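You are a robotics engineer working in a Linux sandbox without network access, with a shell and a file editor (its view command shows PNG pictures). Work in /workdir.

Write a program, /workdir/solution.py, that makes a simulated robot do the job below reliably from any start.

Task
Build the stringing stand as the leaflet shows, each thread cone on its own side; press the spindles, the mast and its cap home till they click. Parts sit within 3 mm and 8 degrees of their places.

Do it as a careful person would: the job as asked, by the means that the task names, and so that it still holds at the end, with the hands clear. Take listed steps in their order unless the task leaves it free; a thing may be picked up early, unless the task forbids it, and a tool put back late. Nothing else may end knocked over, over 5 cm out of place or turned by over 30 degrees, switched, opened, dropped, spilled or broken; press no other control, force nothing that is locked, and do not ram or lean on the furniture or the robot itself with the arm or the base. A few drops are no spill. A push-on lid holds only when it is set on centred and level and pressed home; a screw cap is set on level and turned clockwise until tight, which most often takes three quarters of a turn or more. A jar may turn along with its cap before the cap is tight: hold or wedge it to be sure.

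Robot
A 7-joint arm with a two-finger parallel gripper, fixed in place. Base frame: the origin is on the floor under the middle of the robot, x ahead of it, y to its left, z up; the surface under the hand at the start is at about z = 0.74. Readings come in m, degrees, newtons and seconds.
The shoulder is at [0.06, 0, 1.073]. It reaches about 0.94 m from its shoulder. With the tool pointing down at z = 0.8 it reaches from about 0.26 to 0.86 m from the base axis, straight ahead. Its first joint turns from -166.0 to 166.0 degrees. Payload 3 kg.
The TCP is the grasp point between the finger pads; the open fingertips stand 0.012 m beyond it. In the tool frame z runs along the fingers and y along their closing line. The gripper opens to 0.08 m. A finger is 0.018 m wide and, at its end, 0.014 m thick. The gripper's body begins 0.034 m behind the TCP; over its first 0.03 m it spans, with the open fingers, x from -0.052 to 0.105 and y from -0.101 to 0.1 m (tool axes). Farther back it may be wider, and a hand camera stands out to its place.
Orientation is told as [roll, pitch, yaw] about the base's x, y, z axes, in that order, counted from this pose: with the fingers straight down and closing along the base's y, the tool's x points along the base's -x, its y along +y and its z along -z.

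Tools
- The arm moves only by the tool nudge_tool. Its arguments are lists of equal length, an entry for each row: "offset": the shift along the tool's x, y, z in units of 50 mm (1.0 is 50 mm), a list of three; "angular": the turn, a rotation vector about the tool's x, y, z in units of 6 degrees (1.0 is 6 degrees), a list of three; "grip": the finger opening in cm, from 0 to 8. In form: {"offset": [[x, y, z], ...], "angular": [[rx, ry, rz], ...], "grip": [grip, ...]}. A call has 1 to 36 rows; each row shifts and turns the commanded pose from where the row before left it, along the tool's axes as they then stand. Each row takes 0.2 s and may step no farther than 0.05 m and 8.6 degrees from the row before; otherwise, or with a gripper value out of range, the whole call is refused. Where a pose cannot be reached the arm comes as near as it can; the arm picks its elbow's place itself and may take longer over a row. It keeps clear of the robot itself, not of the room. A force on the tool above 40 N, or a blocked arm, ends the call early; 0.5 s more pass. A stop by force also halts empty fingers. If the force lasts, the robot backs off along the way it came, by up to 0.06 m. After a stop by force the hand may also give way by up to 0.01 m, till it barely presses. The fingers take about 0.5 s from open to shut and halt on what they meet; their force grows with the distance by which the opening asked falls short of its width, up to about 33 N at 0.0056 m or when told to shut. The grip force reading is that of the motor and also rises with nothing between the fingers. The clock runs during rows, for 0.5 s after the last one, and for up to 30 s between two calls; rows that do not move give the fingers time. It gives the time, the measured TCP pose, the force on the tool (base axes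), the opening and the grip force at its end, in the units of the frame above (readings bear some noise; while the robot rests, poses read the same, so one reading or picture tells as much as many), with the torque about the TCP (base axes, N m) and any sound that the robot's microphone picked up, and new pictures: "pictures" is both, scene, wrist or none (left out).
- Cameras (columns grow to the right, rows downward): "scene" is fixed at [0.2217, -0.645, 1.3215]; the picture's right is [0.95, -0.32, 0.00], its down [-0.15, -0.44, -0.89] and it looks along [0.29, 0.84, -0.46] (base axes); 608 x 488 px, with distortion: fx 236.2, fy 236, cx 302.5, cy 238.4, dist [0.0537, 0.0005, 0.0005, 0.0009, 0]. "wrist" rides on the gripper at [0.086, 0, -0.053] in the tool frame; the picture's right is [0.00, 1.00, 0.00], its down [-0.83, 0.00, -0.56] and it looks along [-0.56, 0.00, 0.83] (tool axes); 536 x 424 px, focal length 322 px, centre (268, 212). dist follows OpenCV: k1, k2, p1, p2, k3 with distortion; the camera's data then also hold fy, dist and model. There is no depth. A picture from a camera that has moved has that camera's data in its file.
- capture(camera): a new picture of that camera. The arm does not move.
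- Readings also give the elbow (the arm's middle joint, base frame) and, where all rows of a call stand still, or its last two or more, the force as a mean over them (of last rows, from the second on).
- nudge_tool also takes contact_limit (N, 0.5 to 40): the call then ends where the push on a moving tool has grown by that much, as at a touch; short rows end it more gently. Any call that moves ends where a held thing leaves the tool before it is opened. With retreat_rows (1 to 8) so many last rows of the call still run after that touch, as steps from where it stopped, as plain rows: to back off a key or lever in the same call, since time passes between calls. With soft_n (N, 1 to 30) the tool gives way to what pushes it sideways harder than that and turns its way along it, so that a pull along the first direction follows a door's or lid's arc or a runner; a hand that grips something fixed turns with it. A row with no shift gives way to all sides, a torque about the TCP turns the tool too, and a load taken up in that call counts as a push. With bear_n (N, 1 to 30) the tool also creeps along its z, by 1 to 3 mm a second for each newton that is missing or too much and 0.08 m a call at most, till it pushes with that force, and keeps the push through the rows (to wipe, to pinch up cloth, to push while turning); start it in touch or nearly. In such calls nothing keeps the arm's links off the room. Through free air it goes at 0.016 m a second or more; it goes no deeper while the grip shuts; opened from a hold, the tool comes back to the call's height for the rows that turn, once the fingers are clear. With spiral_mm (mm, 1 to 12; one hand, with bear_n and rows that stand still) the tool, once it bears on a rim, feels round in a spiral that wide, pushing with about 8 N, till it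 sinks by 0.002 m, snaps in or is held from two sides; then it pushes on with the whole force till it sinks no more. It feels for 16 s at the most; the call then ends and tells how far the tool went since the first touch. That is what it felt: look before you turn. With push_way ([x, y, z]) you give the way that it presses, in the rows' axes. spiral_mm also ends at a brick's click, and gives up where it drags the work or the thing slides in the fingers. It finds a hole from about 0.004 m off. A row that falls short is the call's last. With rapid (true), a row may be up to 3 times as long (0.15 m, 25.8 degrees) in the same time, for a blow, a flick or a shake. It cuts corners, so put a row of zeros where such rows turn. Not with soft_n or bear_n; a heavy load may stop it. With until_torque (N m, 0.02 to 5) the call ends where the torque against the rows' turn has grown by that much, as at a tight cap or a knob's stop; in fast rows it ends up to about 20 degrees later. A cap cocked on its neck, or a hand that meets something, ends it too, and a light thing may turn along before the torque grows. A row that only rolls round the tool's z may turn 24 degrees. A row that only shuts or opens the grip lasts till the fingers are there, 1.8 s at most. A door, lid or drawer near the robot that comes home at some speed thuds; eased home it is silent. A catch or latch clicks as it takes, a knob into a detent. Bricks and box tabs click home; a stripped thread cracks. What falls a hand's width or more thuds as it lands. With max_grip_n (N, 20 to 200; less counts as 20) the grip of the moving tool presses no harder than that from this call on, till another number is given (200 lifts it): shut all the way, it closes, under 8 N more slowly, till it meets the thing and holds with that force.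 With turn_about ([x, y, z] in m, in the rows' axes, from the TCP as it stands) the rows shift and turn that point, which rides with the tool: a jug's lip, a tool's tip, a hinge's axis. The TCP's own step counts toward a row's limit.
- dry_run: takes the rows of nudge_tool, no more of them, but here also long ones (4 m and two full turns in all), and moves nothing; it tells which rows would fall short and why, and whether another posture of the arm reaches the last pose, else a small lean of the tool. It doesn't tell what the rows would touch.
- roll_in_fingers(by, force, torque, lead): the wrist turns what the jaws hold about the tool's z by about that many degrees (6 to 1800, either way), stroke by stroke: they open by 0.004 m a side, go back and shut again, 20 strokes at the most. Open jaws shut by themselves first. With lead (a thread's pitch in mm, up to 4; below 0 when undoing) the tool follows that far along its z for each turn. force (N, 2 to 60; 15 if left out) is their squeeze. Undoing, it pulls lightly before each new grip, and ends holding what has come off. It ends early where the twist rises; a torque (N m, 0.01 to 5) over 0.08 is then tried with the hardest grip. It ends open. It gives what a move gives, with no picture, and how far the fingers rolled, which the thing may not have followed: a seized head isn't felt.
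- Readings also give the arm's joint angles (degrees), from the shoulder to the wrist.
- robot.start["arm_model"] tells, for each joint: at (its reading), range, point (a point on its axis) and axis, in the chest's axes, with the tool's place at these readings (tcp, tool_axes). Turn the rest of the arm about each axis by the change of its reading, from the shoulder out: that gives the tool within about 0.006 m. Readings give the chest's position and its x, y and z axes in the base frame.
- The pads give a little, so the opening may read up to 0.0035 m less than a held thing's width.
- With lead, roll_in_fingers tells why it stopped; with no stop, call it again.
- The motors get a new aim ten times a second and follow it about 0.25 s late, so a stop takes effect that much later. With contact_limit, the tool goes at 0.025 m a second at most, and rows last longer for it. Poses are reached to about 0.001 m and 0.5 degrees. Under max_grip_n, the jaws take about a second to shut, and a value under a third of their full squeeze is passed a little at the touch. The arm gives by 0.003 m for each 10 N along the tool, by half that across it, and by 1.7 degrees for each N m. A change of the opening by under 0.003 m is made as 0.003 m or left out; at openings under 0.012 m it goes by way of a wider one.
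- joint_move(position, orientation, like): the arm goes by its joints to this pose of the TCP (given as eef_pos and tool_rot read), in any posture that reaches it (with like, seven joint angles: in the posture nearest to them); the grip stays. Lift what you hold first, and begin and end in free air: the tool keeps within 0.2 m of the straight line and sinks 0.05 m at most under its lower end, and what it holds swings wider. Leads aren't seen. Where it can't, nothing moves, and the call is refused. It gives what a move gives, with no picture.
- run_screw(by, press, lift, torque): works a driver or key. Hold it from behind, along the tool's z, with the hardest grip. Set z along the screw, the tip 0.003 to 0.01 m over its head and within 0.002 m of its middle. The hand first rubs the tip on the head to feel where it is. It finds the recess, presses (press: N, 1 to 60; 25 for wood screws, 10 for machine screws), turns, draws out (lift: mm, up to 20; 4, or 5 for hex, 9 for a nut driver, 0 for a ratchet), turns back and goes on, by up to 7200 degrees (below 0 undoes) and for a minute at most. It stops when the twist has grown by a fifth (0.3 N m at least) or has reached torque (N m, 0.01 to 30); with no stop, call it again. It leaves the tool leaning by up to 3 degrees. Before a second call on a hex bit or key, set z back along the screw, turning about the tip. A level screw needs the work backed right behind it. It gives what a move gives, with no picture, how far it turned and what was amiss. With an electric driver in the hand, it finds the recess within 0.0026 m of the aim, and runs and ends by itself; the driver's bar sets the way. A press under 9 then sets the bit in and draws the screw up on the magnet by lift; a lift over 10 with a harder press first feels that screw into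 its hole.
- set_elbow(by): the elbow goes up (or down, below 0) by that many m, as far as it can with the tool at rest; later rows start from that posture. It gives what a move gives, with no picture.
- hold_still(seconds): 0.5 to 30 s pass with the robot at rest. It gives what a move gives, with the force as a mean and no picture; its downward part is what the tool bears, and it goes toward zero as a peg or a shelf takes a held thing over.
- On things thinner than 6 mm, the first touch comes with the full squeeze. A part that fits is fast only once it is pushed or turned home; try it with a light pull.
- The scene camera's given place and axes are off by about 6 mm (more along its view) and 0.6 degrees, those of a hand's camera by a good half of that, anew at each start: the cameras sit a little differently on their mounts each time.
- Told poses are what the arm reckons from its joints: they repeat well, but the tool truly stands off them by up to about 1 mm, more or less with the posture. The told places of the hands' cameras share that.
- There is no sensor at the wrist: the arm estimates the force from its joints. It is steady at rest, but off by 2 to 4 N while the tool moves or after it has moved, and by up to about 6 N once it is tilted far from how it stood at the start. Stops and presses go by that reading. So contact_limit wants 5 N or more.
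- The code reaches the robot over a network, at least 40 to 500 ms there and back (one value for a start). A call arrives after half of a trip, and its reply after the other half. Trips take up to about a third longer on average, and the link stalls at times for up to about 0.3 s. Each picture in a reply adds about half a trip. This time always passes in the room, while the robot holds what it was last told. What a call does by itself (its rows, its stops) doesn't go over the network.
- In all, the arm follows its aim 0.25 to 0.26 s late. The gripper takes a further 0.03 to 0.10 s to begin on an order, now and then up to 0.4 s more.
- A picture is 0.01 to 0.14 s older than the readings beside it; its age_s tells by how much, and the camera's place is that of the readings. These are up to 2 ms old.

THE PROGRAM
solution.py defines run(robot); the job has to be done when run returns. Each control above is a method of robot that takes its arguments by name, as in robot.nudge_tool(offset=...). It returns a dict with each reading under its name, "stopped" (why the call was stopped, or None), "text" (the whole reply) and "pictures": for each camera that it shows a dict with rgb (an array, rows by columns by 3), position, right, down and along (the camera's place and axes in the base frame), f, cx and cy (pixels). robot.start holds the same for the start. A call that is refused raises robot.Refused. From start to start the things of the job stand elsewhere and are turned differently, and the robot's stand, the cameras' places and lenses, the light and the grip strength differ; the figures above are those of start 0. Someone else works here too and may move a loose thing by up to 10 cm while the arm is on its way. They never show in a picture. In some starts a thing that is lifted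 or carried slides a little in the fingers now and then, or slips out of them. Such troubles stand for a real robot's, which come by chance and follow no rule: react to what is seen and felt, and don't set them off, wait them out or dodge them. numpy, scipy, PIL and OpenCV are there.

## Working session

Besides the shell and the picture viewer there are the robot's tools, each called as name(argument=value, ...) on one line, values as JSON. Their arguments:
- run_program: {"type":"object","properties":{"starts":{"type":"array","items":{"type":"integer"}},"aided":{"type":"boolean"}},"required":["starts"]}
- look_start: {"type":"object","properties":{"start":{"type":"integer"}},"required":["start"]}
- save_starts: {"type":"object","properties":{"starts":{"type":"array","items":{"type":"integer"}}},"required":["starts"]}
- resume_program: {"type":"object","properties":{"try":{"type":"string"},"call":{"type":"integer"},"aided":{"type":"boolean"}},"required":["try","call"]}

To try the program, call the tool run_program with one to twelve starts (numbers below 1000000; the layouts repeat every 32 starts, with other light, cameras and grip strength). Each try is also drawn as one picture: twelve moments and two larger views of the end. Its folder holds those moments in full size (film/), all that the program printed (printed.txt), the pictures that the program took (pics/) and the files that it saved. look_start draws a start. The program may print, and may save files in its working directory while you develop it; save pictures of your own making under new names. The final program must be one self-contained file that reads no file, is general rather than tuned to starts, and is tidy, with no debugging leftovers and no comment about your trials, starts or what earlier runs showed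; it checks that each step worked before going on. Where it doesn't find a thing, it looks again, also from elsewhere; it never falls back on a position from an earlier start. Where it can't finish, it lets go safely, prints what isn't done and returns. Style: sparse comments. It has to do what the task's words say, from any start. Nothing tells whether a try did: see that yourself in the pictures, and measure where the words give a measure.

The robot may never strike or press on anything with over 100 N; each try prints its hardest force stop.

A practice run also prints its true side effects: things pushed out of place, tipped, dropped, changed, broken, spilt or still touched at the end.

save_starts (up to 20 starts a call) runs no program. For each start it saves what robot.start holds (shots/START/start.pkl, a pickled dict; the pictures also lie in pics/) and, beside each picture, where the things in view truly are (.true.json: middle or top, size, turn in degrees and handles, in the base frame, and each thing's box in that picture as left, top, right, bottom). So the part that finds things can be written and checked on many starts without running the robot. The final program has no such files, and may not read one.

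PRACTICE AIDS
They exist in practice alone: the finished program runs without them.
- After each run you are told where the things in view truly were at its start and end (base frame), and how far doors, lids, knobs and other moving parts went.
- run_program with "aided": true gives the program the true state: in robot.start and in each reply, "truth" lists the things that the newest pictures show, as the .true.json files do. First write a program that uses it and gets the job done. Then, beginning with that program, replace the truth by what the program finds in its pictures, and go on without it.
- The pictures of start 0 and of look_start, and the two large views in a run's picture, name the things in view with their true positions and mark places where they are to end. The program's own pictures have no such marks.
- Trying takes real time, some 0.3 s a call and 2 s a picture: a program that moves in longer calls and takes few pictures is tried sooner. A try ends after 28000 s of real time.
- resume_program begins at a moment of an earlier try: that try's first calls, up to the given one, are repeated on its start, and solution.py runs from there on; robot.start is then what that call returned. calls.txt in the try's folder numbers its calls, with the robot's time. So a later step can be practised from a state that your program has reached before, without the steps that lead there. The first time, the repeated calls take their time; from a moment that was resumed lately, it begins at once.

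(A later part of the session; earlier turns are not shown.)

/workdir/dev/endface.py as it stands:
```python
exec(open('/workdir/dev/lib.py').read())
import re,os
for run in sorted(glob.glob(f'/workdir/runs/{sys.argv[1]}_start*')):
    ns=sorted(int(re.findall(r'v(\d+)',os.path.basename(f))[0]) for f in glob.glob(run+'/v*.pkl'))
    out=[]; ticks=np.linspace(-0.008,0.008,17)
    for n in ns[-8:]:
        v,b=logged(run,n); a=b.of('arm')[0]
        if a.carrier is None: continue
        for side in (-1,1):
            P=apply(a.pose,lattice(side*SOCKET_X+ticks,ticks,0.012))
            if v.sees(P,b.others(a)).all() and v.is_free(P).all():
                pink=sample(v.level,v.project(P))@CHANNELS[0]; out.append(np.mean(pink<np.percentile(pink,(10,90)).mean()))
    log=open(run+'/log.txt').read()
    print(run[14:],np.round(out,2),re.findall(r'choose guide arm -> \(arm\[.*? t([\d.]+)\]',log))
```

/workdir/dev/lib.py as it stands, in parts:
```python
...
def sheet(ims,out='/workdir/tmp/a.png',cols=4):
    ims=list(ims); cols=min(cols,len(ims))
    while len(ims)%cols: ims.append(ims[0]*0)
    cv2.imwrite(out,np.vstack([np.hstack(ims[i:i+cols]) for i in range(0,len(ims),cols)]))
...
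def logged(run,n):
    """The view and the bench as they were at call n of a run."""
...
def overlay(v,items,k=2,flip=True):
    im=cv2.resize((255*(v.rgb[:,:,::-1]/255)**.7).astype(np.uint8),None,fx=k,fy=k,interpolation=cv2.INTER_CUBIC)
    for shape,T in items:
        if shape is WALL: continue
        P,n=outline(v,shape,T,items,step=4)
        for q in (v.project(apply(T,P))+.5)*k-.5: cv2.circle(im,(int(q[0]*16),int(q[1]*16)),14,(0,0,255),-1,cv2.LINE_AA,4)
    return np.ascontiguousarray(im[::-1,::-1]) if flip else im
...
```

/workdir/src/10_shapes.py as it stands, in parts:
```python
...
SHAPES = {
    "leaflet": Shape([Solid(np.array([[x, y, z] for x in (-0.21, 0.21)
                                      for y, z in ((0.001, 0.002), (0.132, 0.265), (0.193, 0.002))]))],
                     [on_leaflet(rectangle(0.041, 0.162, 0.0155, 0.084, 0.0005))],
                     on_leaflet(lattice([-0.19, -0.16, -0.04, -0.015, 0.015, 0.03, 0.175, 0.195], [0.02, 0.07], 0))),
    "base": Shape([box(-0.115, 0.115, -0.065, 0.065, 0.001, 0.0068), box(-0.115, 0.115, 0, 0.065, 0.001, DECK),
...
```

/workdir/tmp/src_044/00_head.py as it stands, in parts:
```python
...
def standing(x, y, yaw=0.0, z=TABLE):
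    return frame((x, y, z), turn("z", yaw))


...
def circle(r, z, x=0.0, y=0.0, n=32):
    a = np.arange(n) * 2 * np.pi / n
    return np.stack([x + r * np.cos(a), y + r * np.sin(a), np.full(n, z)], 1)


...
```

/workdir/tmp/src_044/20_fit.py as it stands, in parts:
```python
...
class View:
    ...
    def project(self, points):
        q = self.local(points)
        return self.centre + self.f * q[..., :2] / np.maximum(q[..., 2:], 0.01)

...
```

run_program(starts=[76,84,85,118,151,3,9,14,21,27,30,37])

```text
start 76: the program ran to its end; ended at 809 s after 350 calls; force stops 0; side effects: none; picture: runs/046_start76/film.png
truly, at the start (base frame, m): stringing stand base middle [0.451, 0.238, 0.753], turned -140.0 degrees; cone seat middle [0.218, 0.482, 0.751], turned 145.0 degrees; lime thread cone middle [0.405, 0.459, 0.798], turned -69.0 degrees; cone seat middle [0.287, 0.584, 0.751], turned -118.0 degrees; violet thread cone middle [0.543, 0.535, 0.798], turned -124.0 degrees; thread guide arm middle [0.671, 0.192, 0.746], turned 165.0 degrees; small bead cup middle [0.389, 0.607, 0.753], turned -9.0 degrees; cone spindle middle [0.728, 0.297, 0.803], turned -13.0 degrees; cone spindle middle [0.782, 0.284, 0.803], turned -13.0 degrees; square mast middle [0.836, 0.272, 0.85], turned -13.0 degrees; mast cap middle [0.333, 0.401, 0.75], turned 146.0 degrees
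truly, at the end (base frame, m): stringing stand base middle [0.451, 0.238, 0.753], turned -140.0 degrees; cone seat middle [0.517, 0.269, 0.777], turned 100.0 degrees; lime thread cone middle [0.518, 0.269, 0.835], turned -91.0 degrees; cone seat middle [0.41, 0.178, 0.777], turned 157.0 degrees; violet thread cone middle [0.41, 0.178, 0.835], turned 179.0 degrees; thread guide arm middle [0.463, 0.223, 0.932], turned 40.0 degrees; small bead cup middle [0.428, 0.265, 0.761], turned -17.0 degrees; square mast middle [0.464, 0.223, 0.849], turned -140.0 degrees; mast cap middle [0.464, 0.223, 0.948], turned 113.0 degrees
#93 take_hold: it is not where it was
#197 DROP arm 30
#199 mount: it slipped in the fingers
The stand is built.
350 calls 87 pics 1499s cpu 283s

start 84: the program ran to its end; ended at 670 s after 274 calls; force stops 0; side effects: none; picture: runs/046_start84/film.png
truly, at the start (base frame, m): stringing stand base middle [0.396, 0.331, 0.753], turned -35.0 degrees; cone seat middle [0.535, 0.583, 0.751], turned 76.0 degrees; lime thread cone middle [0.408, 0.649, 0.798], turned -125.0 degrees; cone seat middle [0.389, 0.811, 0.751], turned 110.0 degrees; violet thread cone middle [0.629, 0.499, 0.798], turned -156.0 degrees; thread guide arm middle [0.68, 0.26, 0.746], turned -58.0 degrees; small bead cup middle [0.259, 0.503, 0.753], turned 164.0 degrees; cone spindle middle [0.669, 0.409, 0.803], turned -35.0 degrees; cone spindle middle [0.714, 0.377, 0.803], turned -35.0 degrees; square mast middle [0.759, 0.345, 0.85], turned -35.0 degrees; mast cap middle [0.797, 0.193, 0.75], turned -15.0 degrees
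truly, at the end (base frame, m): stringing stand base middle [0.396, 0.331, 0.753], turned -35.0 degrees; lime thread cone middle [0.351, 0.389, 0.835], turned 179.0 degrees; violet thread cone middle [0.467, 0.308, 0.835], turned 103.0 degrees; thread guide arm middle [0.408, 0.348, 0.932], turned 145.0 degrees; small bead cup middle [0.376, 0.302, 0.761], turned -16.0 degrees; square mast middle [0.408, 0.347, 0.849], turned -125.0 degrees; mast cap middle [0.408, 0.347, 0.948], turned 10.0 degrees
#184 DROP arm -20
#186 mount: it slipped in the fingers
The stand is built.
274 calls 65 pics 1176s cpu 156s

start 85: the program ran to its end; ended at 680 s after 295 calls; force stops 0; side effects: none; picture: runs/046_start85/film.png
truly, at the start (base frame, m): stringing stand base middle [0.352, -0.43, 0.753], turned -140.0 degrees; cone seat middle [0.536, -0.372, 0.751], turned -39.0 degrees; lime thread cone middle [0.309, -0.149, 0.798], turned 19.0 degrees; cone seat middle [0.649, -0.2, 0.751], turned 106.0 degrees; violet thread cone middle [0.482, -0.485, 0.798], turned -113.0 degrees; thread guide arm middle [0.12, -0.555, 0.746], turned 48.0 degrees; small bead cup middle [0.561, -0.127, 0.753], turned -81.0 degrees; cone spindle middle [0.295, -0.643, 0.803], turned -158.0 degrees; cone spindle middle [0.244, -0.663, 0.803], turned -158.0 degrees; square mast middle [0.192, -0.683, 0.85], turned -158.0 degrees; mast cap middle [0.22, -0.354, 0.75], turned -46.0 degrees; spindle block middle [0.244, -0.663, 0.754], turned -158.0 degrees
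truly, at the end (base frame, m): stringing stand base middle [0.352, -0.43, 0.753], turned -140.0 degrees; cone seat middle [0.311, -0.491, 0.777], turned -111.0 degrees; lime thread cone middle [0.419, -0.402, 0.835], turned 19.0 degrees; cone seat middle [0.419, -0.401, 0.777], turned 94.0 degrees; violet thread cone middle [0.312, -0.492, 0.835], turned 179.0 degrees; thread guide arm middle [0.365, -0.446, 0.932], turned -140.0 degrees; small bead cup middle [0.33, -0.404, 0.761], turned 158.0 degrees; square mast middle [0.365, -0.446, 0.849], turned -140.0 degrees; mast cap middle [0.365, -0.446, 0.948], turned 49.0 degrees
#193 DROP arm 20
#195 mount: it slipped in the fingers
The stand is built.
295 calls 70 pics 1510s cpu 294s

start 118: the program ran to its end; ended at 987 s after 407 calls; force stops 0; side effects: none; picture: runs/046_start118/film.png
truly, at the start (base frame, m): stringing stand base middle [0.438, -0.057, 0.753], turned -82.0 degrees; cone seat middle [0.59, 0.162, 0.751], turned 124.0 degrees; lime thread cone middle [0.622, 0.039, 0.798], turned 66.0 degrees; cone seat middle [0.407, 0.147, 0.751], turned 141.0 degrees; violet thread cone middle [0.785, 0.221, 0.798], turned 111.0 degrees; thread guide arm middle [0.56, -0.187, 0.746], turned -91.0 degrees; small bead cup middle [0.686, 0.263, 0.753], turned -77.0 degrees; cone spindle middle [0.659, -0.1, 0.803], turned -76.0 degrees; cone spindle middle [0.672, -0.153, 0.803], turned -76.0 degrees; square mast middle [0.685, -0.207, 0.85], turned -76.0 degrees; mast cap middle [0.619, -0.351, 0.75], turned -142.0 degrees; spindle block middle [0.672, -0.153, 0.754], turned -76.0 degrees
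truly, at the end (base frame, m): stringing stand base middle [0.435, -0.182, 0.753], turned -82.0 degrees; cone seat middle [0.445, -0.111, 0.777], turned 97.0 degrees; lime thread cone middle [0.446, -0.111, 0.835], turned 46.0 degrees; cone seat middle [0.465, -0.249, 0.777], turned 93.0 degrees; violet thread cone middle [0.465, -0.25, 0.835], turned -16.0 degrees; thread guide arm middle [0.454, -0.179, 0.932], turned -82.0 degrees; small bead cup middle [0.4, -0.187, 0.761], turned -164.0 degrees; square mast middle [0.454, -0.18, 0.849], turned -82.0 degrees; mast cap middle [0.454, -0.18, 0.948], turned 171.0 degrees; spindle block middle [0.672, -0.154, 0.754], turned -76.0 degrees
#321 DROP arm -20
#323 mount: it slipped in the fingers
The stand is built.
407 calls 113 pics 1594s cpu 311s

start 151: the program ran to its end; ended at 1337 s after 495 calls; force stops 0; side effects: none; picture: runs/046_start151/film.png
truly, at the start (base frame, m): stringing stand base middle [0.658, -0.05, 0.753], turned -100.0 degrees; cone seat middle [0.487, 0.159, 0.751], turned 103.0 degrees; lime thread cone middle [0.576, 0.139, 0.798], turned 177.0 degrees; cone seat middle [0.448, 0.01, 0.751], turned 131.0 degrees; violet thread cone middle [0.486, 0.314, 0.798], turned -139.0 degrees; thread guide arm middle [0.442, -0.167, 0.746], turned -166.0 degrees; small bead cup middle [0.632, 0.333, 0.753], turned 29.0 degrees; cone spindle middle [0.639, -0.275, 0.803], turned -71.0 degrees; cone spindle middle [0.657, -0.327, 0.803], turned -71.0 degrees; square mast middle [0.675, -0.379, 0.85], turned -71.0 degrees; mast cap middle [0.834, -0.344, 0.75], turned -90.0 degrees; spindle block middle [0.657, -0.327, 0.754], turned -71.0 degrees
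truly, at the end (base frame, m): stringing stand base middle [0.658, -0.05, 0.753], turned -100.0 degrees; cone seat middle [0.666, -0.122, 0.777], turned 16.0 degrees; lime thread cone middle [0.692, 0.016, 0.835], turned -116.0 degrees; cone seat middle [0.691, 0.015, 0.777], turned 125.0 degrees; violet thread cone middle [0.667, -0.122, 0.835], turned -163.0 degrees; thread guide arm middle [0.678, -0.054, 0.932], turned -99.0 degrees; small bead cup middle [0.624, -0.044, 0.761], turned -83.0 degrees; square mast middle [0.678, -0.053, 0.849], turned -98.0 degrees; mast cap middle [0.678, -0.053, 0.948], turned -173.0 degrees
#126 travel: it slipped in the fingers
#152 travel: it slipped in the fingers
#218 take_hold: the fingers met something
#252 travel: it slipped in the fingers
#405 DROP arm -20
#407 mount: it slipped in the fingers
The stand is built.
495 calls 122 pics 2031s cpu 518s

start 3: the program ran to its end; ended at 700 s after 287 calls; force stops 0; side effects: none; picture: runs/046_start3/film.png
truly, at the start (base frame, m): stringing stand base middle [0.554, 0.399, 0.753], turned -42.0 degrees; cone seat middle [0.294, 0.455, 0.751], turned 134.0 degrees; lime thread cone middle [0.499, 0.662, 0.798], turned 48.0 degrees; cone seat middle [0.398, 0.326, 0.751], turned 26.0 degrees; violet thread cone middle [0.407, 0.529, 0.798], turned -50.0 degrees; thread guide arm middle [0.49, 0.18, 0.746], turned -104.0 degrees; small bead cup middle [0.447, 0.741, 0.753], turned -14.0 degrees; cone spindle middle [0.716, 0.316, 0.803], turned -35.0 degrees; cone spindle middle [0.761, 0.284, 0.803], turned -35.0 degrees; square mast middle [0.805, 0.253, 0.85], turned -35.0 degrees; mast cap middle [0.348, 0.401, 0.75], turned 92.0 degrees
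truly, at the end (base frame, m): stringing stand base middle [0.554, 0.399, 0.753], turned -42.0 degrees; cone seat middle [0.619, 0.366, 0.777], turned 14.0 degrees; lime thread cone middle [0.516, 0.462, 0.835], turned -78.0 degrees; violet thread cone middle [0.62, 0.367, 0.835], turned -122.0 degrees; thread guide arm middle [0.567, 0.413, 0.932], turned 137.0 degrees; small bead cup middle [0.53, 0.372, 0.761], turned -26.0 degrees; square mast middle [0.567, 0.413, 0.849], turned -132.0 degrees; mast cap middle [0.567, 0.413, 0.948], turned 165.0 degrees
#195 DROP arm -20
#197 mount: it slipped in the fingers
The stand is built.
287 calls 66 pics 1515s cpu 276s

start 9: the program ran to its end; ended at 1030 s after 374 calls; force stops 0; side effects: none; picture: runs/046_start9/film.png
truly, at the start (base frame, m): stringing stand base middle [0.687, 0.204, 0.753], turned 68.0 degrees; cone seat middle [0.495, 0.136, 0.751], turned 148.0 degrees; lime thread cone middle [0.648, 0.418, 0.798], turned -88.0 degrees; cone seat middle [0.701, 0.569, 0.751], turned -47.0 degrees; violet thread cone middle [0.503, 0.372, 0.798], turned -79.0 degrees; thread guide arm middle [0.52, -0.042, 0.746], turned -52.0 degrees; small bead cup middle [0.514, 0.515, 0.753], turned -24.0 degrees; cone spindle middle [0.679, -0.057, 0.803], turned -89.0 degrees; cone spindle middle [0.68, -0.112, 0.803], turned -89.0 degrees; square mast middle [0.681, -0.167, 0.85], turned -89.0 degrees; mast cap middle [0.813, -0.089, 0.75], turned 23.0 degrees
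truly, at the end (base frame, m): stringing stand base middle [0.687, 0.204, 0.753], turned 68.0 degrees; lime thread cone middle [0.642, 0.148, 0.835], turned -139.0 degrees; cone seat middle [0.694, 0.277, 0.777], turned -148.0 degrees; violet thread cone middle [0.695, 0.278, 0.835], turned -84.0 degrees; thread guide arm middle [0.668, 0.212, 0.932], turned 68.0 degrees; small bead cup middle [0.719, 0.191, 0.761], turned 15.0 degrees; square mast middle [0.668, 0.212, 0.849], turned -22.0 degrees; mast cap middle [0.668, 0.212, 0.948], turned 169.0 degrees; stringing stand leaflet middle [0.945, 0.172, 0.873], turned -99.0 degrees
#199 DROP arm 30
#201 mount: it slipped in the fingers
#227 travel: the arm was stopped on its way
#235 line_up: it can't be brought there as it is held
#265 take_hold: the grip missed
The stand is built.
374 calls 92 pics 1827s cpu 421s

start 14: the program ran to its end; ended at 614 s after 292 calls; force stops 0; side effects: none; picture: runs/046_start14/film.png
truly, at the start (base frame, m): stringing stand base middle [0.275, -0.398, 0.753], turned 61.0 degrees; cone seat middle [0.467, -0.199, 0.751], turned 68.0 degrees; lime thread cone middle [0.632, -0.445, 0.799], turned -131.0 degrees; cone seat middle [0.552, -0.301, 0.751], turned 57.0 degrees; violet thread cone middle [0.463, -0.584, 0.798], turned -83.0 degrees; thread guide arm middle [0.538, -0.496, 0.746], turned 119.0 degrees; small bead cup middle [0.742, -0.282, 0.753], turned -13.0 degrees; cone spindle middle [0.313, -0.685, 0.803], turned -147.0 degrees; cone spindle middle [0.266, -0.715, 0.803], turned -147.0 degrees; square mast middle [0.22, -0.744, 0.85], turned -147.0 degrees; mast cap middle [0.38, -0.554, 0.75], turned 141.0 degrees
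truly, at the end (base frame, m): stringing stand base middle [0.275, -0.398, 0.753], turned 61.0 degrees; cone seat middle [0.291, -0.328, 0.777], turned 57.0 degrees; lime thread cone middle [0.223, -0.45, 0.835], turned 163.0 degrees; violet thread cone middle [0.291, -0.327, 0.835], turned -136.0 degrees; thread guide arm middle [0.257, -0.389, 0.932], turned 62.0 degrees; small bead cup middle [0.306, -0.415, 0.761], turned -116.0 degrees; square mast middle [0.257, -0.389, 0.849], turned 151.0 degrees; mast cap middle [0.257, -0.389, 0.948], turned 36.0 degrees; spindle block middle [0.266, -0.714, 0.754], turned -147.0 degrees
#192 DROP arm 30
#194 mount: it slipped in the fingers
The stand is built.
292 calls 70 pics 1211s cpu 179s

start 21: the program ran to its end; ended at 747 s after 333 calls; force stops 0; side effects: none; picture: runs/046_start21/film.png
truly, at the start (base frame, m): stringing stand base middle [0.352, -0.43, 0.753], turned -140.0 degrees; cone seat middle [0.536, -0.372, 0.751], turned -39.0 degrees; lime thread cone middle [0.309, -0.149, 0.798], turned 19.0 degrees; cone seat middle [0.649, -0.2, 0.751], turned 106.0 degrees; violet thread cone middle [0.482, -0.485, 0.798], turned -113.0 degrees; thread guide arm middle [0.12, -0.555, 0.746], turned 48.0 degrees; small bead cup middle [0.561, -0.127, 0.753], turned -81.0 degrees; cone spindle middle [0.295, -0.643, 0.803], turned -158.0 degrees; cone spindle middle [0.244, -0.663, 0.803], turned -158.0 degrees; square mast middle [0.192, -0.683, 0.85], turned -158.0 degrees; mast cap middle [0.22, -0.354, 0.75], turned -46.0 degrees; stringing stand leaflet middle [0.603, -0.611, 0.873], turned -135.0 degrees; spindle block middle [0.244, -0.663, 0.754], turned -158.0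 degrees
truly, at the end (base frame, m): stringing stand base middle [0.352, -0.43, 0.753], turned -140.0 degrees; cone seat middle [0.312, -0.491, 0.777], turned -111.0 degrees; lime thread cone middle [0.418, -0.401, 0.835], turned 13.0 degrees; cone seat middle [0.418, -0.4, 0.777], turned 95.0 degrees; violet thread cone middle [0.313, -0.492, 0.835], turned 179.0 degrees; thread guide arm middle [0.365, -0.445, 0.932], turned -140.0 degrees; small bead cup middle [0.329, -0.404, 0.761], turned 159.0 degrees; square mast middle [0.365, -0.446, 0.849], turned -139.0 degrees; mast cap middle [0.365, -0.446, 0.948], turned 49.0 degrees
#199 DROP arm 30
#201 mount: it slipped in the fingers
The stand is built.
333 calls 80 pics 1334s cpu 208s

start 27: the program ran to its end; ended at 582 s after 274 calls; force stops 0; side effects: none; picture: runs/046_start27/film.png
truly, at the start (base frame, m): stringing stand base middle [0.57, -0.1, 0.753], turned -90.0 degrees; cone seat middle [0.655, 0.078, 0.751], turned 27.0 degrees; lime thread cone middle [0.366, 0.212, 0.798], turned -109.0 degrees; cone seat middle [0.686, -0.011, 0.751], turned -179.0 degrees; violet thread cone middle [0.521, 0.122, 0.798], turned 147.0 degrees; thread guide arm middle [0.392, -0.203, 0.746], turned 57.0 degrees; small bead cup middle [0.676, 0.226, 0.753], turned 155.0 degrees; cone spindle middle [0.613, -0.304, 0.803], turned -106.0 degrees; cone spindle middle [0.598, -0.357, 0.803], turned -106.0 degrees; square mast middle [0.583, -0.41, 0.85], turned -106.0 degrees; mast cap middle [0.648, -0.482, 0.75], turned 8.0 degrees
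truly, at the end (base frame, m): stringing stand base middle [0.57, -0.1, 0.753], turned -90.0 degrees; cone seat middle [0.59, -0.03, 0.777], turned -8.0 degrees; lime thread cone middle [0.59, -0.031, 0.835], turned -148.0 degrees; cone seat middle [0.59, -0.17, 0.777], turned -172.0 degrees; violet thread cone middle [0.59, -0.17, 0.835], turned 84.0 degrees; thread guide arm middle [0.59, -0.1, 0.932], turned 90.0 degrees; small bead cup middle [0.535, -0.1, 0.761], turned -171.0 degrees; square mast middle [0.59, -0.1, 0.849], turned -90.0 degrees; mast cap middle [0.59, -0.1, 0.948], turned 1.0 degrees
#186 DROP arm 30
#188 mount: it slipped in the fingers
The stand is built.
274 calls 65 pics 1175s cpu 169s

start 30: the program ran to its end; ended at 572 s after 246 calls; force stops 0; side effects: none; picture: runs/046_start30/film.png
truly, at the start (base frame, m): stringing stand base middle [0.261, 0.41, 0.753], turned -50.0 degrees; cone seat middle [0.35, 0.524, 0.751], turned 65.0 degrees; lime thread cone middle [0.589, 0.497, 0.798], turned 61.0 degrees; cone seat middle [0.219, 0.795, 0.751], turned -180.0 degrees; violet thread cone middle [0.327, 0.744, 0.798], turned 64.0 degrees; thread guide arm middle [0.539, 0.319, 0.746], turned 127.0 degrees; small bead cup middle [0.469, 0.607, 0.753], turned 45.0 degrees; cone spindle middle [0.642, 0.422, 0.803], turned -58.0 degrees; cone spindle middle [0.671, 0.375, 0.803], turned -58.0 degrees; square mast middle [0.7, 0.328, 0.85], turned -58.0 degrees; mast cap middle [0.8, 0.417, 0.75], turned -8.0 degrees
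truly, at the end (base frame, m): stringing stand base middle [0.261, 0.41, 0.753], turned -50.0 degrees; lime thread cone middle [0.232, 0.478, 0.835], turned 52.0 degrees; violet thread cone middle [0.322, 0.368, 0.835], turned -41.0 degrees; thread guide arm middle [0.277, 0.423, 0.932], turned -51.0 degrees; small bead cup middle [0.469, 0.607, 0.753], turned 45.0 degrees; square mast middle [0.277, 0.423, 0.849], turned 39.0 degrees; mast cap middle [0.8, 0.417, 0.75], turned -8.0 degrees
#192 DROP arm 30
#194 mount: it slipped in the fingers
#236 travel: the arm was stopped on its way
#242 travel: the arm was stopped on its way
#244 travel: the arm was stopped on its way
#245 travel: the arm was stopped on its way
#246 travel: the arm was stopped on its way
ValueError: need at least one array to concatenate
246 calls 60 pics 1135s cpu 174s

start 37: the program ran to its end; ended at 690 s after 308 calls; force stops 0; side effects: none; picture: runs/046_start37/film.png
truly, at the start (base frame, m): stringing stand base middle [0.667, -0.155, 0.753], turned 83.0 degrees; cone seat middle [0.439, -0.193, 0.751], turned 85.0 degrees; lime thread cone middle [0.637, 0.275, 0.798], turned -29.0 degrees; cone seat middle [0.532, 0.025, 0.751], turned -81.0 degrees; violet thread cone middle [0.76, 0.159, 0.798], turned -113.0 degrees; thread guide arm middle [0.573, -0.37, 0.746], turned 168.0 degrees; small bead cup middle [0.538, 0.15, 0.753], turned 149.0 degrees; cone spindle middle [0.727, -0.33, 0.803], turned -94.0 degrees; cone spindle middle [0.724, -0.385, 0.803], turned -94.0 degrees; square mast middle [0.72, -0.44, 0.85], turned -94.0 degrees; mast cap middle [0.553, -0.072, 0.75], turned -175.0 degrees; spindle block middle [0.724, -0.385,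 0.754], turned -94.0 degrees
truly, at the end (base frame, m): stringing stand base middle [0.667, -0.155, 0.753], turned 84.0 degrees; cone seat middle [0.639, -0.222, 0.777], turned 79.0 degrees; lime thread cone middle [0.639, -0.221, 0.835], turned -76.0 degrees; cone seat middle [0.655, -0.083, 0.777], turned -32.0 degrees; violet thread cone middle [0.654, -0.083, 0.835], turned -152.0 degrees; thread guide arm middle [0.647, -0.153, 0.932], turned -96.0 degrees; small bead cup middle [0.702, -0.159, 0.761], turned -140.0 degrees; square mast middle [0.647, -0.153, 0.849], turned 174.0 degrees; mast cap middle [0.647, -0.153, 0.948], turned 143.0 degrees
#53 travel: it slipped in the fingers
#216 DROP arm 20
#218 mount: it slipped in the fingers
The stand is built.
308 calls 72 pics 1318s cpu 203s
```

```bash
cd /workdir; OMP_NUM_THREADS=1 python3 dev/endface.py 046; grep -v "riders" runs/046_start30/log.txt | tail -75 | cut -c1-230
```

```text
046_start118 [0.43 0.42 0.46 0.47 0.49] ['0.0', '0.0', '0.0', '0.0']
046_start14 [0.52 0.49 0.53 0.5  0.51 0.47 0.51 0.51 0.54] ['0.0', '0.0', '0.0', '3.8']
046_start151 [0.46 0.47 0.53 0.51] ['0.0', '0.0', '0.0', '2.9']
046_start21 [0.44 0.46 0.45 0.51 0.51] ['0.0', '0.0', '0.0', '175.1', '90.0', '90.0', '0.0', '0.0']
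046_start27 [0.45 0.47 0.44 0.49 0.5 ] ['0.0', '0.0', '0.0', '2.3']
046_start3 [0.44 0.45 0.5  0.51 0.51] ['0.0', '0.0', '0.0', '7.9']
046_start30 [0.58 0.58 0.5 ] ['0.0', '0.0', '0.0', '0.0']
046_start37 [0.45 0.46 0.46 0.5  0.49] ['0.0', '0.0', '0.0', '0.0']
046_start76 [0.49 0.5  0.5  0.54 0.5  0.49] ['0.0', '0.0', '0.0', '177.6', '90.0', '90.0', '90.0', '0.0']
046_start84 [0.45 0.46 0.47 0.49 0.49 0.5 ] ['0.0', '0.0', '0.0', '0.0']
046_start85 [0.44 0.45 0.44 0.5  0.51] ['0.0', '0.0', '0.0', '0.0', '0.0', '0.0']
046_start9 [0.43 0.45 0.43 0.46 0.46 0.48] ['0.0', '0.0', '0.0', '176.6', '90.0', '90.0', '90.0', '0.0', '0.0', '0.0']
        find_again view241 cap[-0.0515 0.2644 0.7400 y0.0 t0.0] -> True s0.11
      choose mast cap -> (cap[-0.1938 0.1813 0.7400 y0.0 t0.0] (-0.1938 0.1813 0.7585 y156.5 p20.0)) s0.11
      > pick cap[-0.1938 0.1813 0.7400 y0.0 t0.0] (-0.1938 0.1813 0.7585 y156.5 p20.0)
        > take_hold cap[-0.1938 0.1813 0.7400 y0.0 t0.0] (-0.1938 0.1813 0.7585 y156.5 p20.0)
          > travel (-0.1938 0.1813 0.7965 y156.5 p20.0)
            #242 t565.9 x12 [-0.1447, 0.4159, 1.0777] [-0.1, 15.7, -170.5] F[0.6, 0.9, 1.2] w0.0456 j3=-38.6 j5=-24.5  out of reach, approached as far as the arm can: row 2 (row 2: the arm would meet the robot's body; short by 0.0
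            !! Trouble travel the arm was stopped on its way
  > recover the arm was stopped on its way mast cap
    #243 t566.8 x1 [-0.1448, 0.4156, 1.0795] [-0.1, 15.6, -170.5] F[1.1, 0.1, -1.5] w0.0456 j3=-38.5 j5=-24.5 
  > mount mast cap
    > fetch mast cap
      > make_room mast cap
      choose mast cap -> (cap[-0.1938 0.1813 0.7400 y0.0 t0.0] (-0.1938 0.1813 0.7585 y156.5 p20.0)) s0.11
      > review cap[-0.1938 0.1813 0.7400 y0.0 t0.0]
        > retrace cap[-0.1938 0.1813 0.7400 y0.0 t0.0]
          > travel (-0.2818 0.2441 1.1300 y144.5 p15.0)
            #244 t569.5 x7 [-0.1448, 0.4156, 1.0794] [-0.1, 15.6, -170.9] F[0.7, -1.4, -1.1] w0.0795 j3=-38.4 j5=-24.4  out of reach, approached as far as the arm can: row 1 (row 1: the arm would meet the robot's body; short by 0.
            !! Trouble travel the arm was stopped on its way
          > travel (-0.3306 0.2790 1.1000 y224.5 p15.0)
            #245 t570.6 x7 [-0.1448, 0.4156, 1.0794] [-0.1, 15.6, -170.9] F[0.6, -1.3, -1.1] w0.0795 j3=-38.4 j5=-24.4  out of reach, approached as far as the arm can: row 1 (row 1: the arm would meet the robot's body; short by 0.
            !! Trouble travel the arm was stopped on its way
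          > travel (-0.3306 0.2790 1.1000 y84.5 p15.0)
            #246 t571.7 x16 [-0.1452, 0.4149, 1.0796] [-0.1, 15.6, -170.8] F[0.1, -0.4, -1.3] w0.0795 j3=-38.3 j5=-24.4  out of reach, approached as far as the arm can: row 1 (row 1: the arm would meet the robot's body; short by 0
            !! Trouble travel the arm was stopped on its way
Traceback (most recent call last):
  File "solution.py", line 1950, in run
    _run(Spy(robot))
    ~~~~^^^^^^^^^^^^
  File "solution.py", line 1876, in run
    job.carry_out(step)
    ~~~~~~~~~~~~~^^^^^^
  File "solution.py", line 1911, in g
    r = f(self, *a, **k)
  File "solution.py", line 1838, in carry_out
    return self.mount(step)
           ~~~~~~~~~~^^^^^^
  File "solution.py", line 1911, in g
    r = f(self, *a, **k)
  File "solution.py", line 1800, in mount
    part = self.held or self.fetch(step)
                        ~~~~~~~~~~^^^^^^
  File "solution.py", line 1911, in g
    r = f(self, *a, **k)
  File "solution.py", line 1703, in fetch
    self.review(part.carrier or part)
    ~~~~~~~~~~~^^^^^^^^^^^^^^^^^^^^^^
  File "solution.py", line 1911, in g
    r = f(self, *a, **k)
  File "solution.py", line 1533, in review
    if thing.kind not in RESTS or not self.retrace(thing):
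                                      ~~~~~~~~~~~~^^^^^^^
  File "solution.py", line 1911, in g
    r = f(self, *a, **k)
  File "solution.py", line 1546, in retrace
    if bench.find_fallen(far, part, bench.sightings(far, part, spot, 0.18) + guesses):
       ~~~~~~~~~~~~~~~~~^^^^^^^^^^^^^^^^^^^^^^^^^^^^^^^^^^^^^^^^^^^^^^^^^^^^^^^^^^^^^
  File "solution.py", line 1911, in g
    r = f(self, *a, **k)
  File "solution.py", line 1071, in find_fallen
    for T in (fit_freely(views, part.shape, start, others) for start in starts):
             ^^^^^^^^^^^^^^^^^^^^^^^^^^^^^^^^^^^^^^^^^^^^^^^^^^^^^^^^^^^^^^^^^^
  File "solution.py", line 1071, in <genexpr>
    for T in (fit_freely(views, part.shape, start, others) for start in starts):
              ~~~~~~~~~~^^^^^^^^^^^^^^^^^^^^^^^^^^^^^^^^^^
  File "solution.py", line 610, in fit_freely
    v, _ = fit_edges(lambda v: [(view, shape, changed(v), blockers) for view in views],
           ~~~~~~~~~^^^^^^^^^^^^^^^^^^^^^^^^^^^^^^^^^^^^^^^^^^^^^^^^^^^^^^^^^^^^^^^^^^^
  File "solution.py", line 1928, in fit_edges
    r = _fe(*a, **k); STATE["support"] = r[1]; return r
  File "solution.py", line 449, in fit_edges
    weights = np.concatenate([f[3] for f in found])
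ValueError: need at least one array to concatenate
```

```bash
cd /workdir && grep -v "riders" runs/046_start30/log.txt | awk '/DROP/{f=1} f' | grep -v "^ *< " | head -120 | cut -c1-200 | awk '/carry_out mast cap/{f=1} f'; grep -n "cap" runs/046_start30/log.txt | grep -v riders | head -30 | cut -c1-200
```

```text
> carry_out mast cap
  > mount mast cap
    > fetch mast cap
      > make_room mast cap
      choose mast cap -> (cap[-0.0147 0.2478 0.7400 y0.0 t0.0] (-0.0147 0.2478 0.7589 y112.8 p25.0)) s0.56
      > review cap[-0.0147 0.2478 0.7400 y0.0 t0.0]
        > travel (-0.0613 0.4021 1.1300 y106.8 p15.0)
          #232 t543.0 x11 [-0.0611, 0.4013, 1.1314] [0.1, 15.0, 107.1] F[0.1, 0.6, -1.8] w0.0336 j3=39.4 j5=10.4 
        > glance view233 cap[-0.0147 0.2478 0.7400 y0.0 t0.0]
        check view233 cap[-0.0147 0.2478 0.7400 y0.0 t0.0] -> False s0.09
        locate (view233) cap [-0.0147  0.2478  0.7493] () -> None s0.13
        find_again view233 cap[-0.0147 0.2478 0.7400 y0.0 t0.0] -> False s0.13
        > travel (-0.0786 0.4596 1.1000 y186.8 p15.0)
          #234 t547.3 x12 [-0.0777, 0.4605, 1.0999] [0.4, 15.0, -173.3] F[-1.2, -1.4, -0.4] w0.0336 j3=31.2 j5=-8.8 
        > glance view235 cap[-0.0147 0.2478 0.7400 y0.0 t0.0]
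        check view235 cap[-0.0147 0.2478 0.7400 y0.0 t0.0] -> False s0.10
        locate (view235) cap None () -> [-0.0516 0.2645 0.7400 y0.0 t0.0] s0.18
        find_again view235 cap[-0.0147 0.2478 0.7400 y0.0 t0.0] -> True s0.10
      choose mast cap -> (cap[-0.0515 0.2644 0.7400 y0.0 t0.0] (-0.0515 0.2644 0.7585 y124.9 p20.0)) s0.10
      > pick cap[-0.0515 0.2644 0.7400 y0.0 t0.0] (-0.0515 0.2644 0.7585 y124.9 p20.0)
        > take_hold cap[-0.0515 0.2644 0.7400 y0.0 t0.0] (-0.0515 0.2644 0.7585 y124.9 p20.0)
          > travel (-0.0515 0.2644 0.7965 y124.9 p20.0)
            #236 t553.3 x12 [-0.0629, 0.3164, 0.9436] [-0.1, 18.3, 141.3] F[0.7, -1.1, -0.4] w0.0456 j3=-28.0 j5=-18.0  out of reach, approached as far as the arm can: row 8 (row 8: the arm would meet
            !! Trouble travel the arm was stopped on its way
  > recover the arm was stopped on its way mast cap
    #237 t555.2 x6 [-0.0635, 0.3158, 0.9939] [-0.1, 18.2, 141.4] F[0.2, -0.3, -2.0] w0.0456 j3=-25.0 j5=-17.6 
  > mount mast cap
    > fetch mast cap
      > make_room mast cap
      choose mast cap -> (cap[-0.0515 0.2644 0.7400 y0.0 t0.0] (-0.0515 0.2644 0.7585 y124.9 p20.0)) s0.10
      > review cap[-0.0515 0.2644 0.7400 y0.0 t0.0]
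        > travel (-0.1032 0.3870 1.1300 y112.9 p15.0)
          #238 t557.8 x5 [-0.1026, 0.3876, 1.1294] [0.0, 15.2, 112.6] F[-0.3, -0.4, -0.4] w0.0456 j3=-23.2 j5=-5.1 
        > glance view239 cap[-0.0515 0.2644 0.7400 y0.0 t0.0]
        check view239 cap[-0.0515 0.2644 0.7400 y0.0 t0.0] -> False s0.09
        locate (view239) cap [-0.0515  0.2644  0.7493] () -> None s0.18
        find_again view239 cap[-0.0515 0.2644 0.7400 y0.0 t0.0] -> False s0.18
        > travel (-0.1265 0.4423 1.1000 y192.9 p15.0)
          #240 t562.0 x12 [-0.1271, 0.4419, 1.0993] [0.2, 15.1, -166.9] F[-1.3, -0.7, 0.5] w0.0456 j3=-21.3 j5=-19.6 
        > glance view241 cap[-0.0515 0.2644 0.7400 y0.0 t0.0]
        check view241 cap[-0.0515 0.2644 0.7400 y0.0 t0.0] -> False s0.11
        locate (view241) cap None () -> [-0.1938 0.1813 0.7400 y0.0 t0.0] s0.17
        find_again view241 cap[-0.0515 0.2644 0.7400 y0.0 t0.0] -> True s0.11
      choose mast cap -> (cap[-0.1938 0.1813 0.7400 y0.0 t0.0] (-0.1938 0.1813 0.7585 y156.5 p20.0)) s0.11
      > pick cap[-0.1938 0.1813 0.7400 y0.0 t0.0] (-0.1938 0.1813 0.7585 y156.5 p20.0)
        > take_hold cap[-0.1938 0.1813 0.7400 y0.0 t0.0] (-0.1938 0.1813 0.7585 y156.5 p20.0)
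          > travel (-0.1938 0.1813 0.7965 y156.5 p20.0)
            #242 t565.9 x12 [-0.1447, 0.4159, 1.0777] [-0.1, 15.7, -170.5] F[0.6, 0.9, 1.2] w0.0456 j3=-38.6 j5=-24.5  out of reach, approached as far as the arm can: row 2 (row 2: the arm would meet 
            !! Trouble travel the arm was stopped on its way
  > recover the arm was stopped on its way mast cap
    #243 t566.8 x1 [-0.1448, 0.4156, 1.0795] [-0.1, 15.6, -170.5] F[1.1, 0.1, -1.5] w0.0456 j3=-38.5 j5=-24.5 
  > mount mast cap
    > fetch mast cap
      > make_room mast cap
      choose mast cap -> (cap[-0.1938 0.1813 0.7400 y0.0 t0.0] (-0.1938 0.1813 0.7585 y156.5 p20.0)) s0.11
27:  locate (view4 view6 view8) cap -> None s0.24
32:  locate (view16) cap -> None s0.20
36:  locate (view18) cap -> [-0.0147 0.2478 0.7400 y0.0 t0.0] s0.18
549:> carry_out mast cap
550:  > mount mast cap
551:    > fetch mast cap
552:      > make_room mast cap
553:      choose mast cap -> (cap[-0.0147 0.2478 0.7400 y0.0 t0.0] (-0.0147 0.2478 0.7589 y112.8 p25.0)) s0.56
554:      > review cap[-0.0147 0.2478 0.7400 y0.0 t0.0]
557:        > glance view233 cap[-0.0147 0.2478 0.7400 y0.0 t0.0]
563:        check view233 cap[-0.0147 0.2478 0.7400 y0.0 t0.0] -> False s0.09
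565:        locate (view233) cap [-0.0147  0.2478  0.7493] () -> None s0.13
566:        find_again view233 cap[-0.0147 0.2478 0.7400 y0.0 t0.0] -> False s0.13
569:        > glance view235 cap[-0.0147 0.2478 0.7400 y0.0 t0.0]
575:        check view235 cap[-0.0147 0.2478 0.7400 y0.0 t0.0] -> False s0.10
577:        locate (view235) cap None () -> [-0.0516 0.2645 0.7400 y0.0 t0.0] s0.18
578:        find_again view235 cap[-0.0147 0.2478 0.7400 y0.0 t0.0] -> True s0.10
579:      choose mast cap -> (cap[-0.0515 0.2644 0.7400 y0.0 t0.0] (-0.0515 0.2644 0.7585 y124.9 p20.0)) s0.10
580:      > pick cap[-0.0515 0.2644 0.7400 y0.0 t0.0] (-0.0515 0.2644 0.7585 y124.9 p20.0)
581:        > take_hold cap[-0.0515 0.2644 0.7400 y0.0 t0.0] (-0.0515 0.2644 0.7585 y124.9 p20.0)
585:  > recover the arm was stopped on its way mast cap
587:  > mount mast cap
588:    > fetch mast cap
589:      > make_room mast cap
590:      choose mast cap -> (cap[-0.0515 0.2644 0.7400 y0.0 t0.0] (-0.0515 0.2644 0.7585 y124.9 p20.0)) s0.10
591:      > review cap[-0.0515 0.2644 0.7400 y0.0 t0.0]
594:        > glance view239 cap[-0.0515 0.2644 0.7400 y0.0 t0.0]
600:        check view239 cap[-0.0515 0.2644 0.7400 y0.0 t0.0] -> False s0.09
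602:        locate (view239) cap [-0.0515  0.2644  0.7493] () -> None s0.18
603:        find_again view239 cap[-0.0515 0.2644 0.7400 y0.0 t0.0] -> False s0.18
```

```bash
cd /workdir && head -40 runs/046_start30/log.txt | cut -c1-170; cat > /tmp/v.py <<'EOF'
exec(open('/workdir/dev/lib.py').read())
ims=[]
for n,p in ((4,None),(6,None),(8,None),(16,None),(18,(-0.0147,0.2478)),(235,(-0.0516,0.2645))):
    v,b=logged('046_start30',n)
    items=[(SHAPES['cap'],standing(.8,.417))]+([(SHAPES['cap'],standing(*p))] if p else [])
    im=overlay(v,[],k=1)
    for s,T in items:
        q=v.project(T[:3,3]); q=(int(v.width-1-q[0]),int(v.height-1-q[1])); cv2.circle(im,q,20,(0,0,255),1)
    cv2.putText(im,str(n),(5,20),0,.7,(0,255,0),2); ims.append(im)
sheet(ims,cols=3)
EOF
python3 /tmp/v.py
```

```text
> survey 
  > travel (0.5208 0.1940 1.1500 y22.8 p15.0)
    #1 t2.0 x6 [0.521, 0.1942, 1.1505] [0.0, 15.1, 23.0] F[-0.7, -0.7, -1.1] w0.08 j3=-1.7 j5=-0.1 
  locate (view2) base () -> [0.2604 0.4044 0.7400 y-50.0 t0.0] s0.18
  > travel (0.4452 0.2864 1.1500 y36.6 p15.0)
    #3 t6.8 x4 [0.445, 0.286, 1.1496] [-0.2, 15.1, 36.2] F[1.7, -2.5, -0.1] w0.08 j3=5.6 j5=0.3 
  > travel (0.0547 0.4800 1.1500 y90.6 p15.0)
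    #5 t10.4 x12 [0.0535, 0.4787, 1.1501] [0.0, 14.8, 91.0] F[-0.5, -0.7, -1.1] w0.08 j3=33.7 j5=2.8 
  > travel (0.2731 0.4301 1.1500 y63.6 p15.0)
    #7 t13.0 x7 [0.2736, 0.4295, 1.1504] [0.2, 14.9, 63.2] F[-0.3, 0.2, -1.6] w0.08 j3=20.9 j5=1.8 
  locate (view4 view6 view8) base () -> [0.2619 0.4068 0.7400 y-50.1 t0.0] s0.20
  > travel (0.2734 0.4300 1.0500 y63.6 p20.0)
    #9 t28.7 x3 [0.2735, 0.4299, 1.049] [0.0, 19.9, 63.7] F[0.1, -0.2, 1.0] w0.08 j3=22.0 j5=-0.6 
  > travel (0.2823 0.4479 1.0500 y148.6 p20.0)
    #11 t32.5 x13 [0.2817, 0.448, 1.0508] [0.2, 20.4, 149.2] F[-1.0, -1.3, 0.0] w0.08 j3=25.2 j5=-20.3 
  > travel (0.3000 0.4837 1.0500 y228.6 p12.0)
    #13 t36.2 x13 [0.3008, 0.4836, 1.0494] [-0.2, 12.1, -131.6] F[-1.4, -0.5, 0.1] w0.08 j3=14.9 j5=-2.6 
  calibrate (view8 view10 view12 view14) [0.2619 0.4068 0.7400 y-50.1 t0.0] -> True s0.61
  locate (view4 view6 view8) leaflet () -> [0.5143 0.6956 0.7400 y-44.6 t0.0] s0.13
  locate (view4 view6 view8) base -> [0.2600 0.4090 0.7400 y-50.1 t0.0] s0.19
  locate (view4 view6 view8) lime -> [0.5867 0.4963 0.7400 y0.0 t0.0] s0.25
  locate (view4 view6 view8) violet -> [0.3258 0.7438 0.7400 y0.0 t0.0] s0.57
  locate (view4 view6 view8) arm -> [0.5382 0.3189 0.7400 y127.5 t0.0] s0.30
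  locate (view4 view6 view8) seat -> [0.3485 0.5227 0.7400 y-0.0 t0.0] s0.44
  locate (view4 view6 view8) seat -> [0.2159 0.7937 0.7400 y0.0 t0.0] s0.15
  locate (view4 view6 view8) block -> [0.6684 0.3748 0.7400 y-57.7 t0.0] s0.13
  locate (view4 view6 view8) cap -> None s0.24
  locate (view4 view6 view8) cup -> [0.4693 0.6029 0.7400 y0.0 t0.0] s0.45
  take_stock (view4 view6 view8) -> None s0.45
  > travel (0.2465 0.3763 1.1200 y63.6 p25.0)
    #15 t72.5 x26 [0.246, 0.3761, 1.1206] [-0.1, 25.1, 63.4] F[0.2, -1.5, -0.5] w0.08 j3=23.8 j5=2.4 
  locate (view16) cap -> None s0.20
  take_stock (view16) -> None s0.20
  > travel (0.0334 0.4192 1.1200 y93.6 p25.0)
    #17 t76.2 x6 [0.0342, 0.4197, 1.1206] [0.1, 24.9, 93.7] F[1.0, -0.5, -0.4] w0.08 j3=38.6 j5=4.5 
  locate (view18) cap -> [-0.0147 0.2478 0.7400 y0.0 t0.0] s0.18
  take_stock (view18) -> None s0.18
  fence  -> None s0.18
> carry_out spindle for the lime cone
  > mount spindle for the lime cone
```

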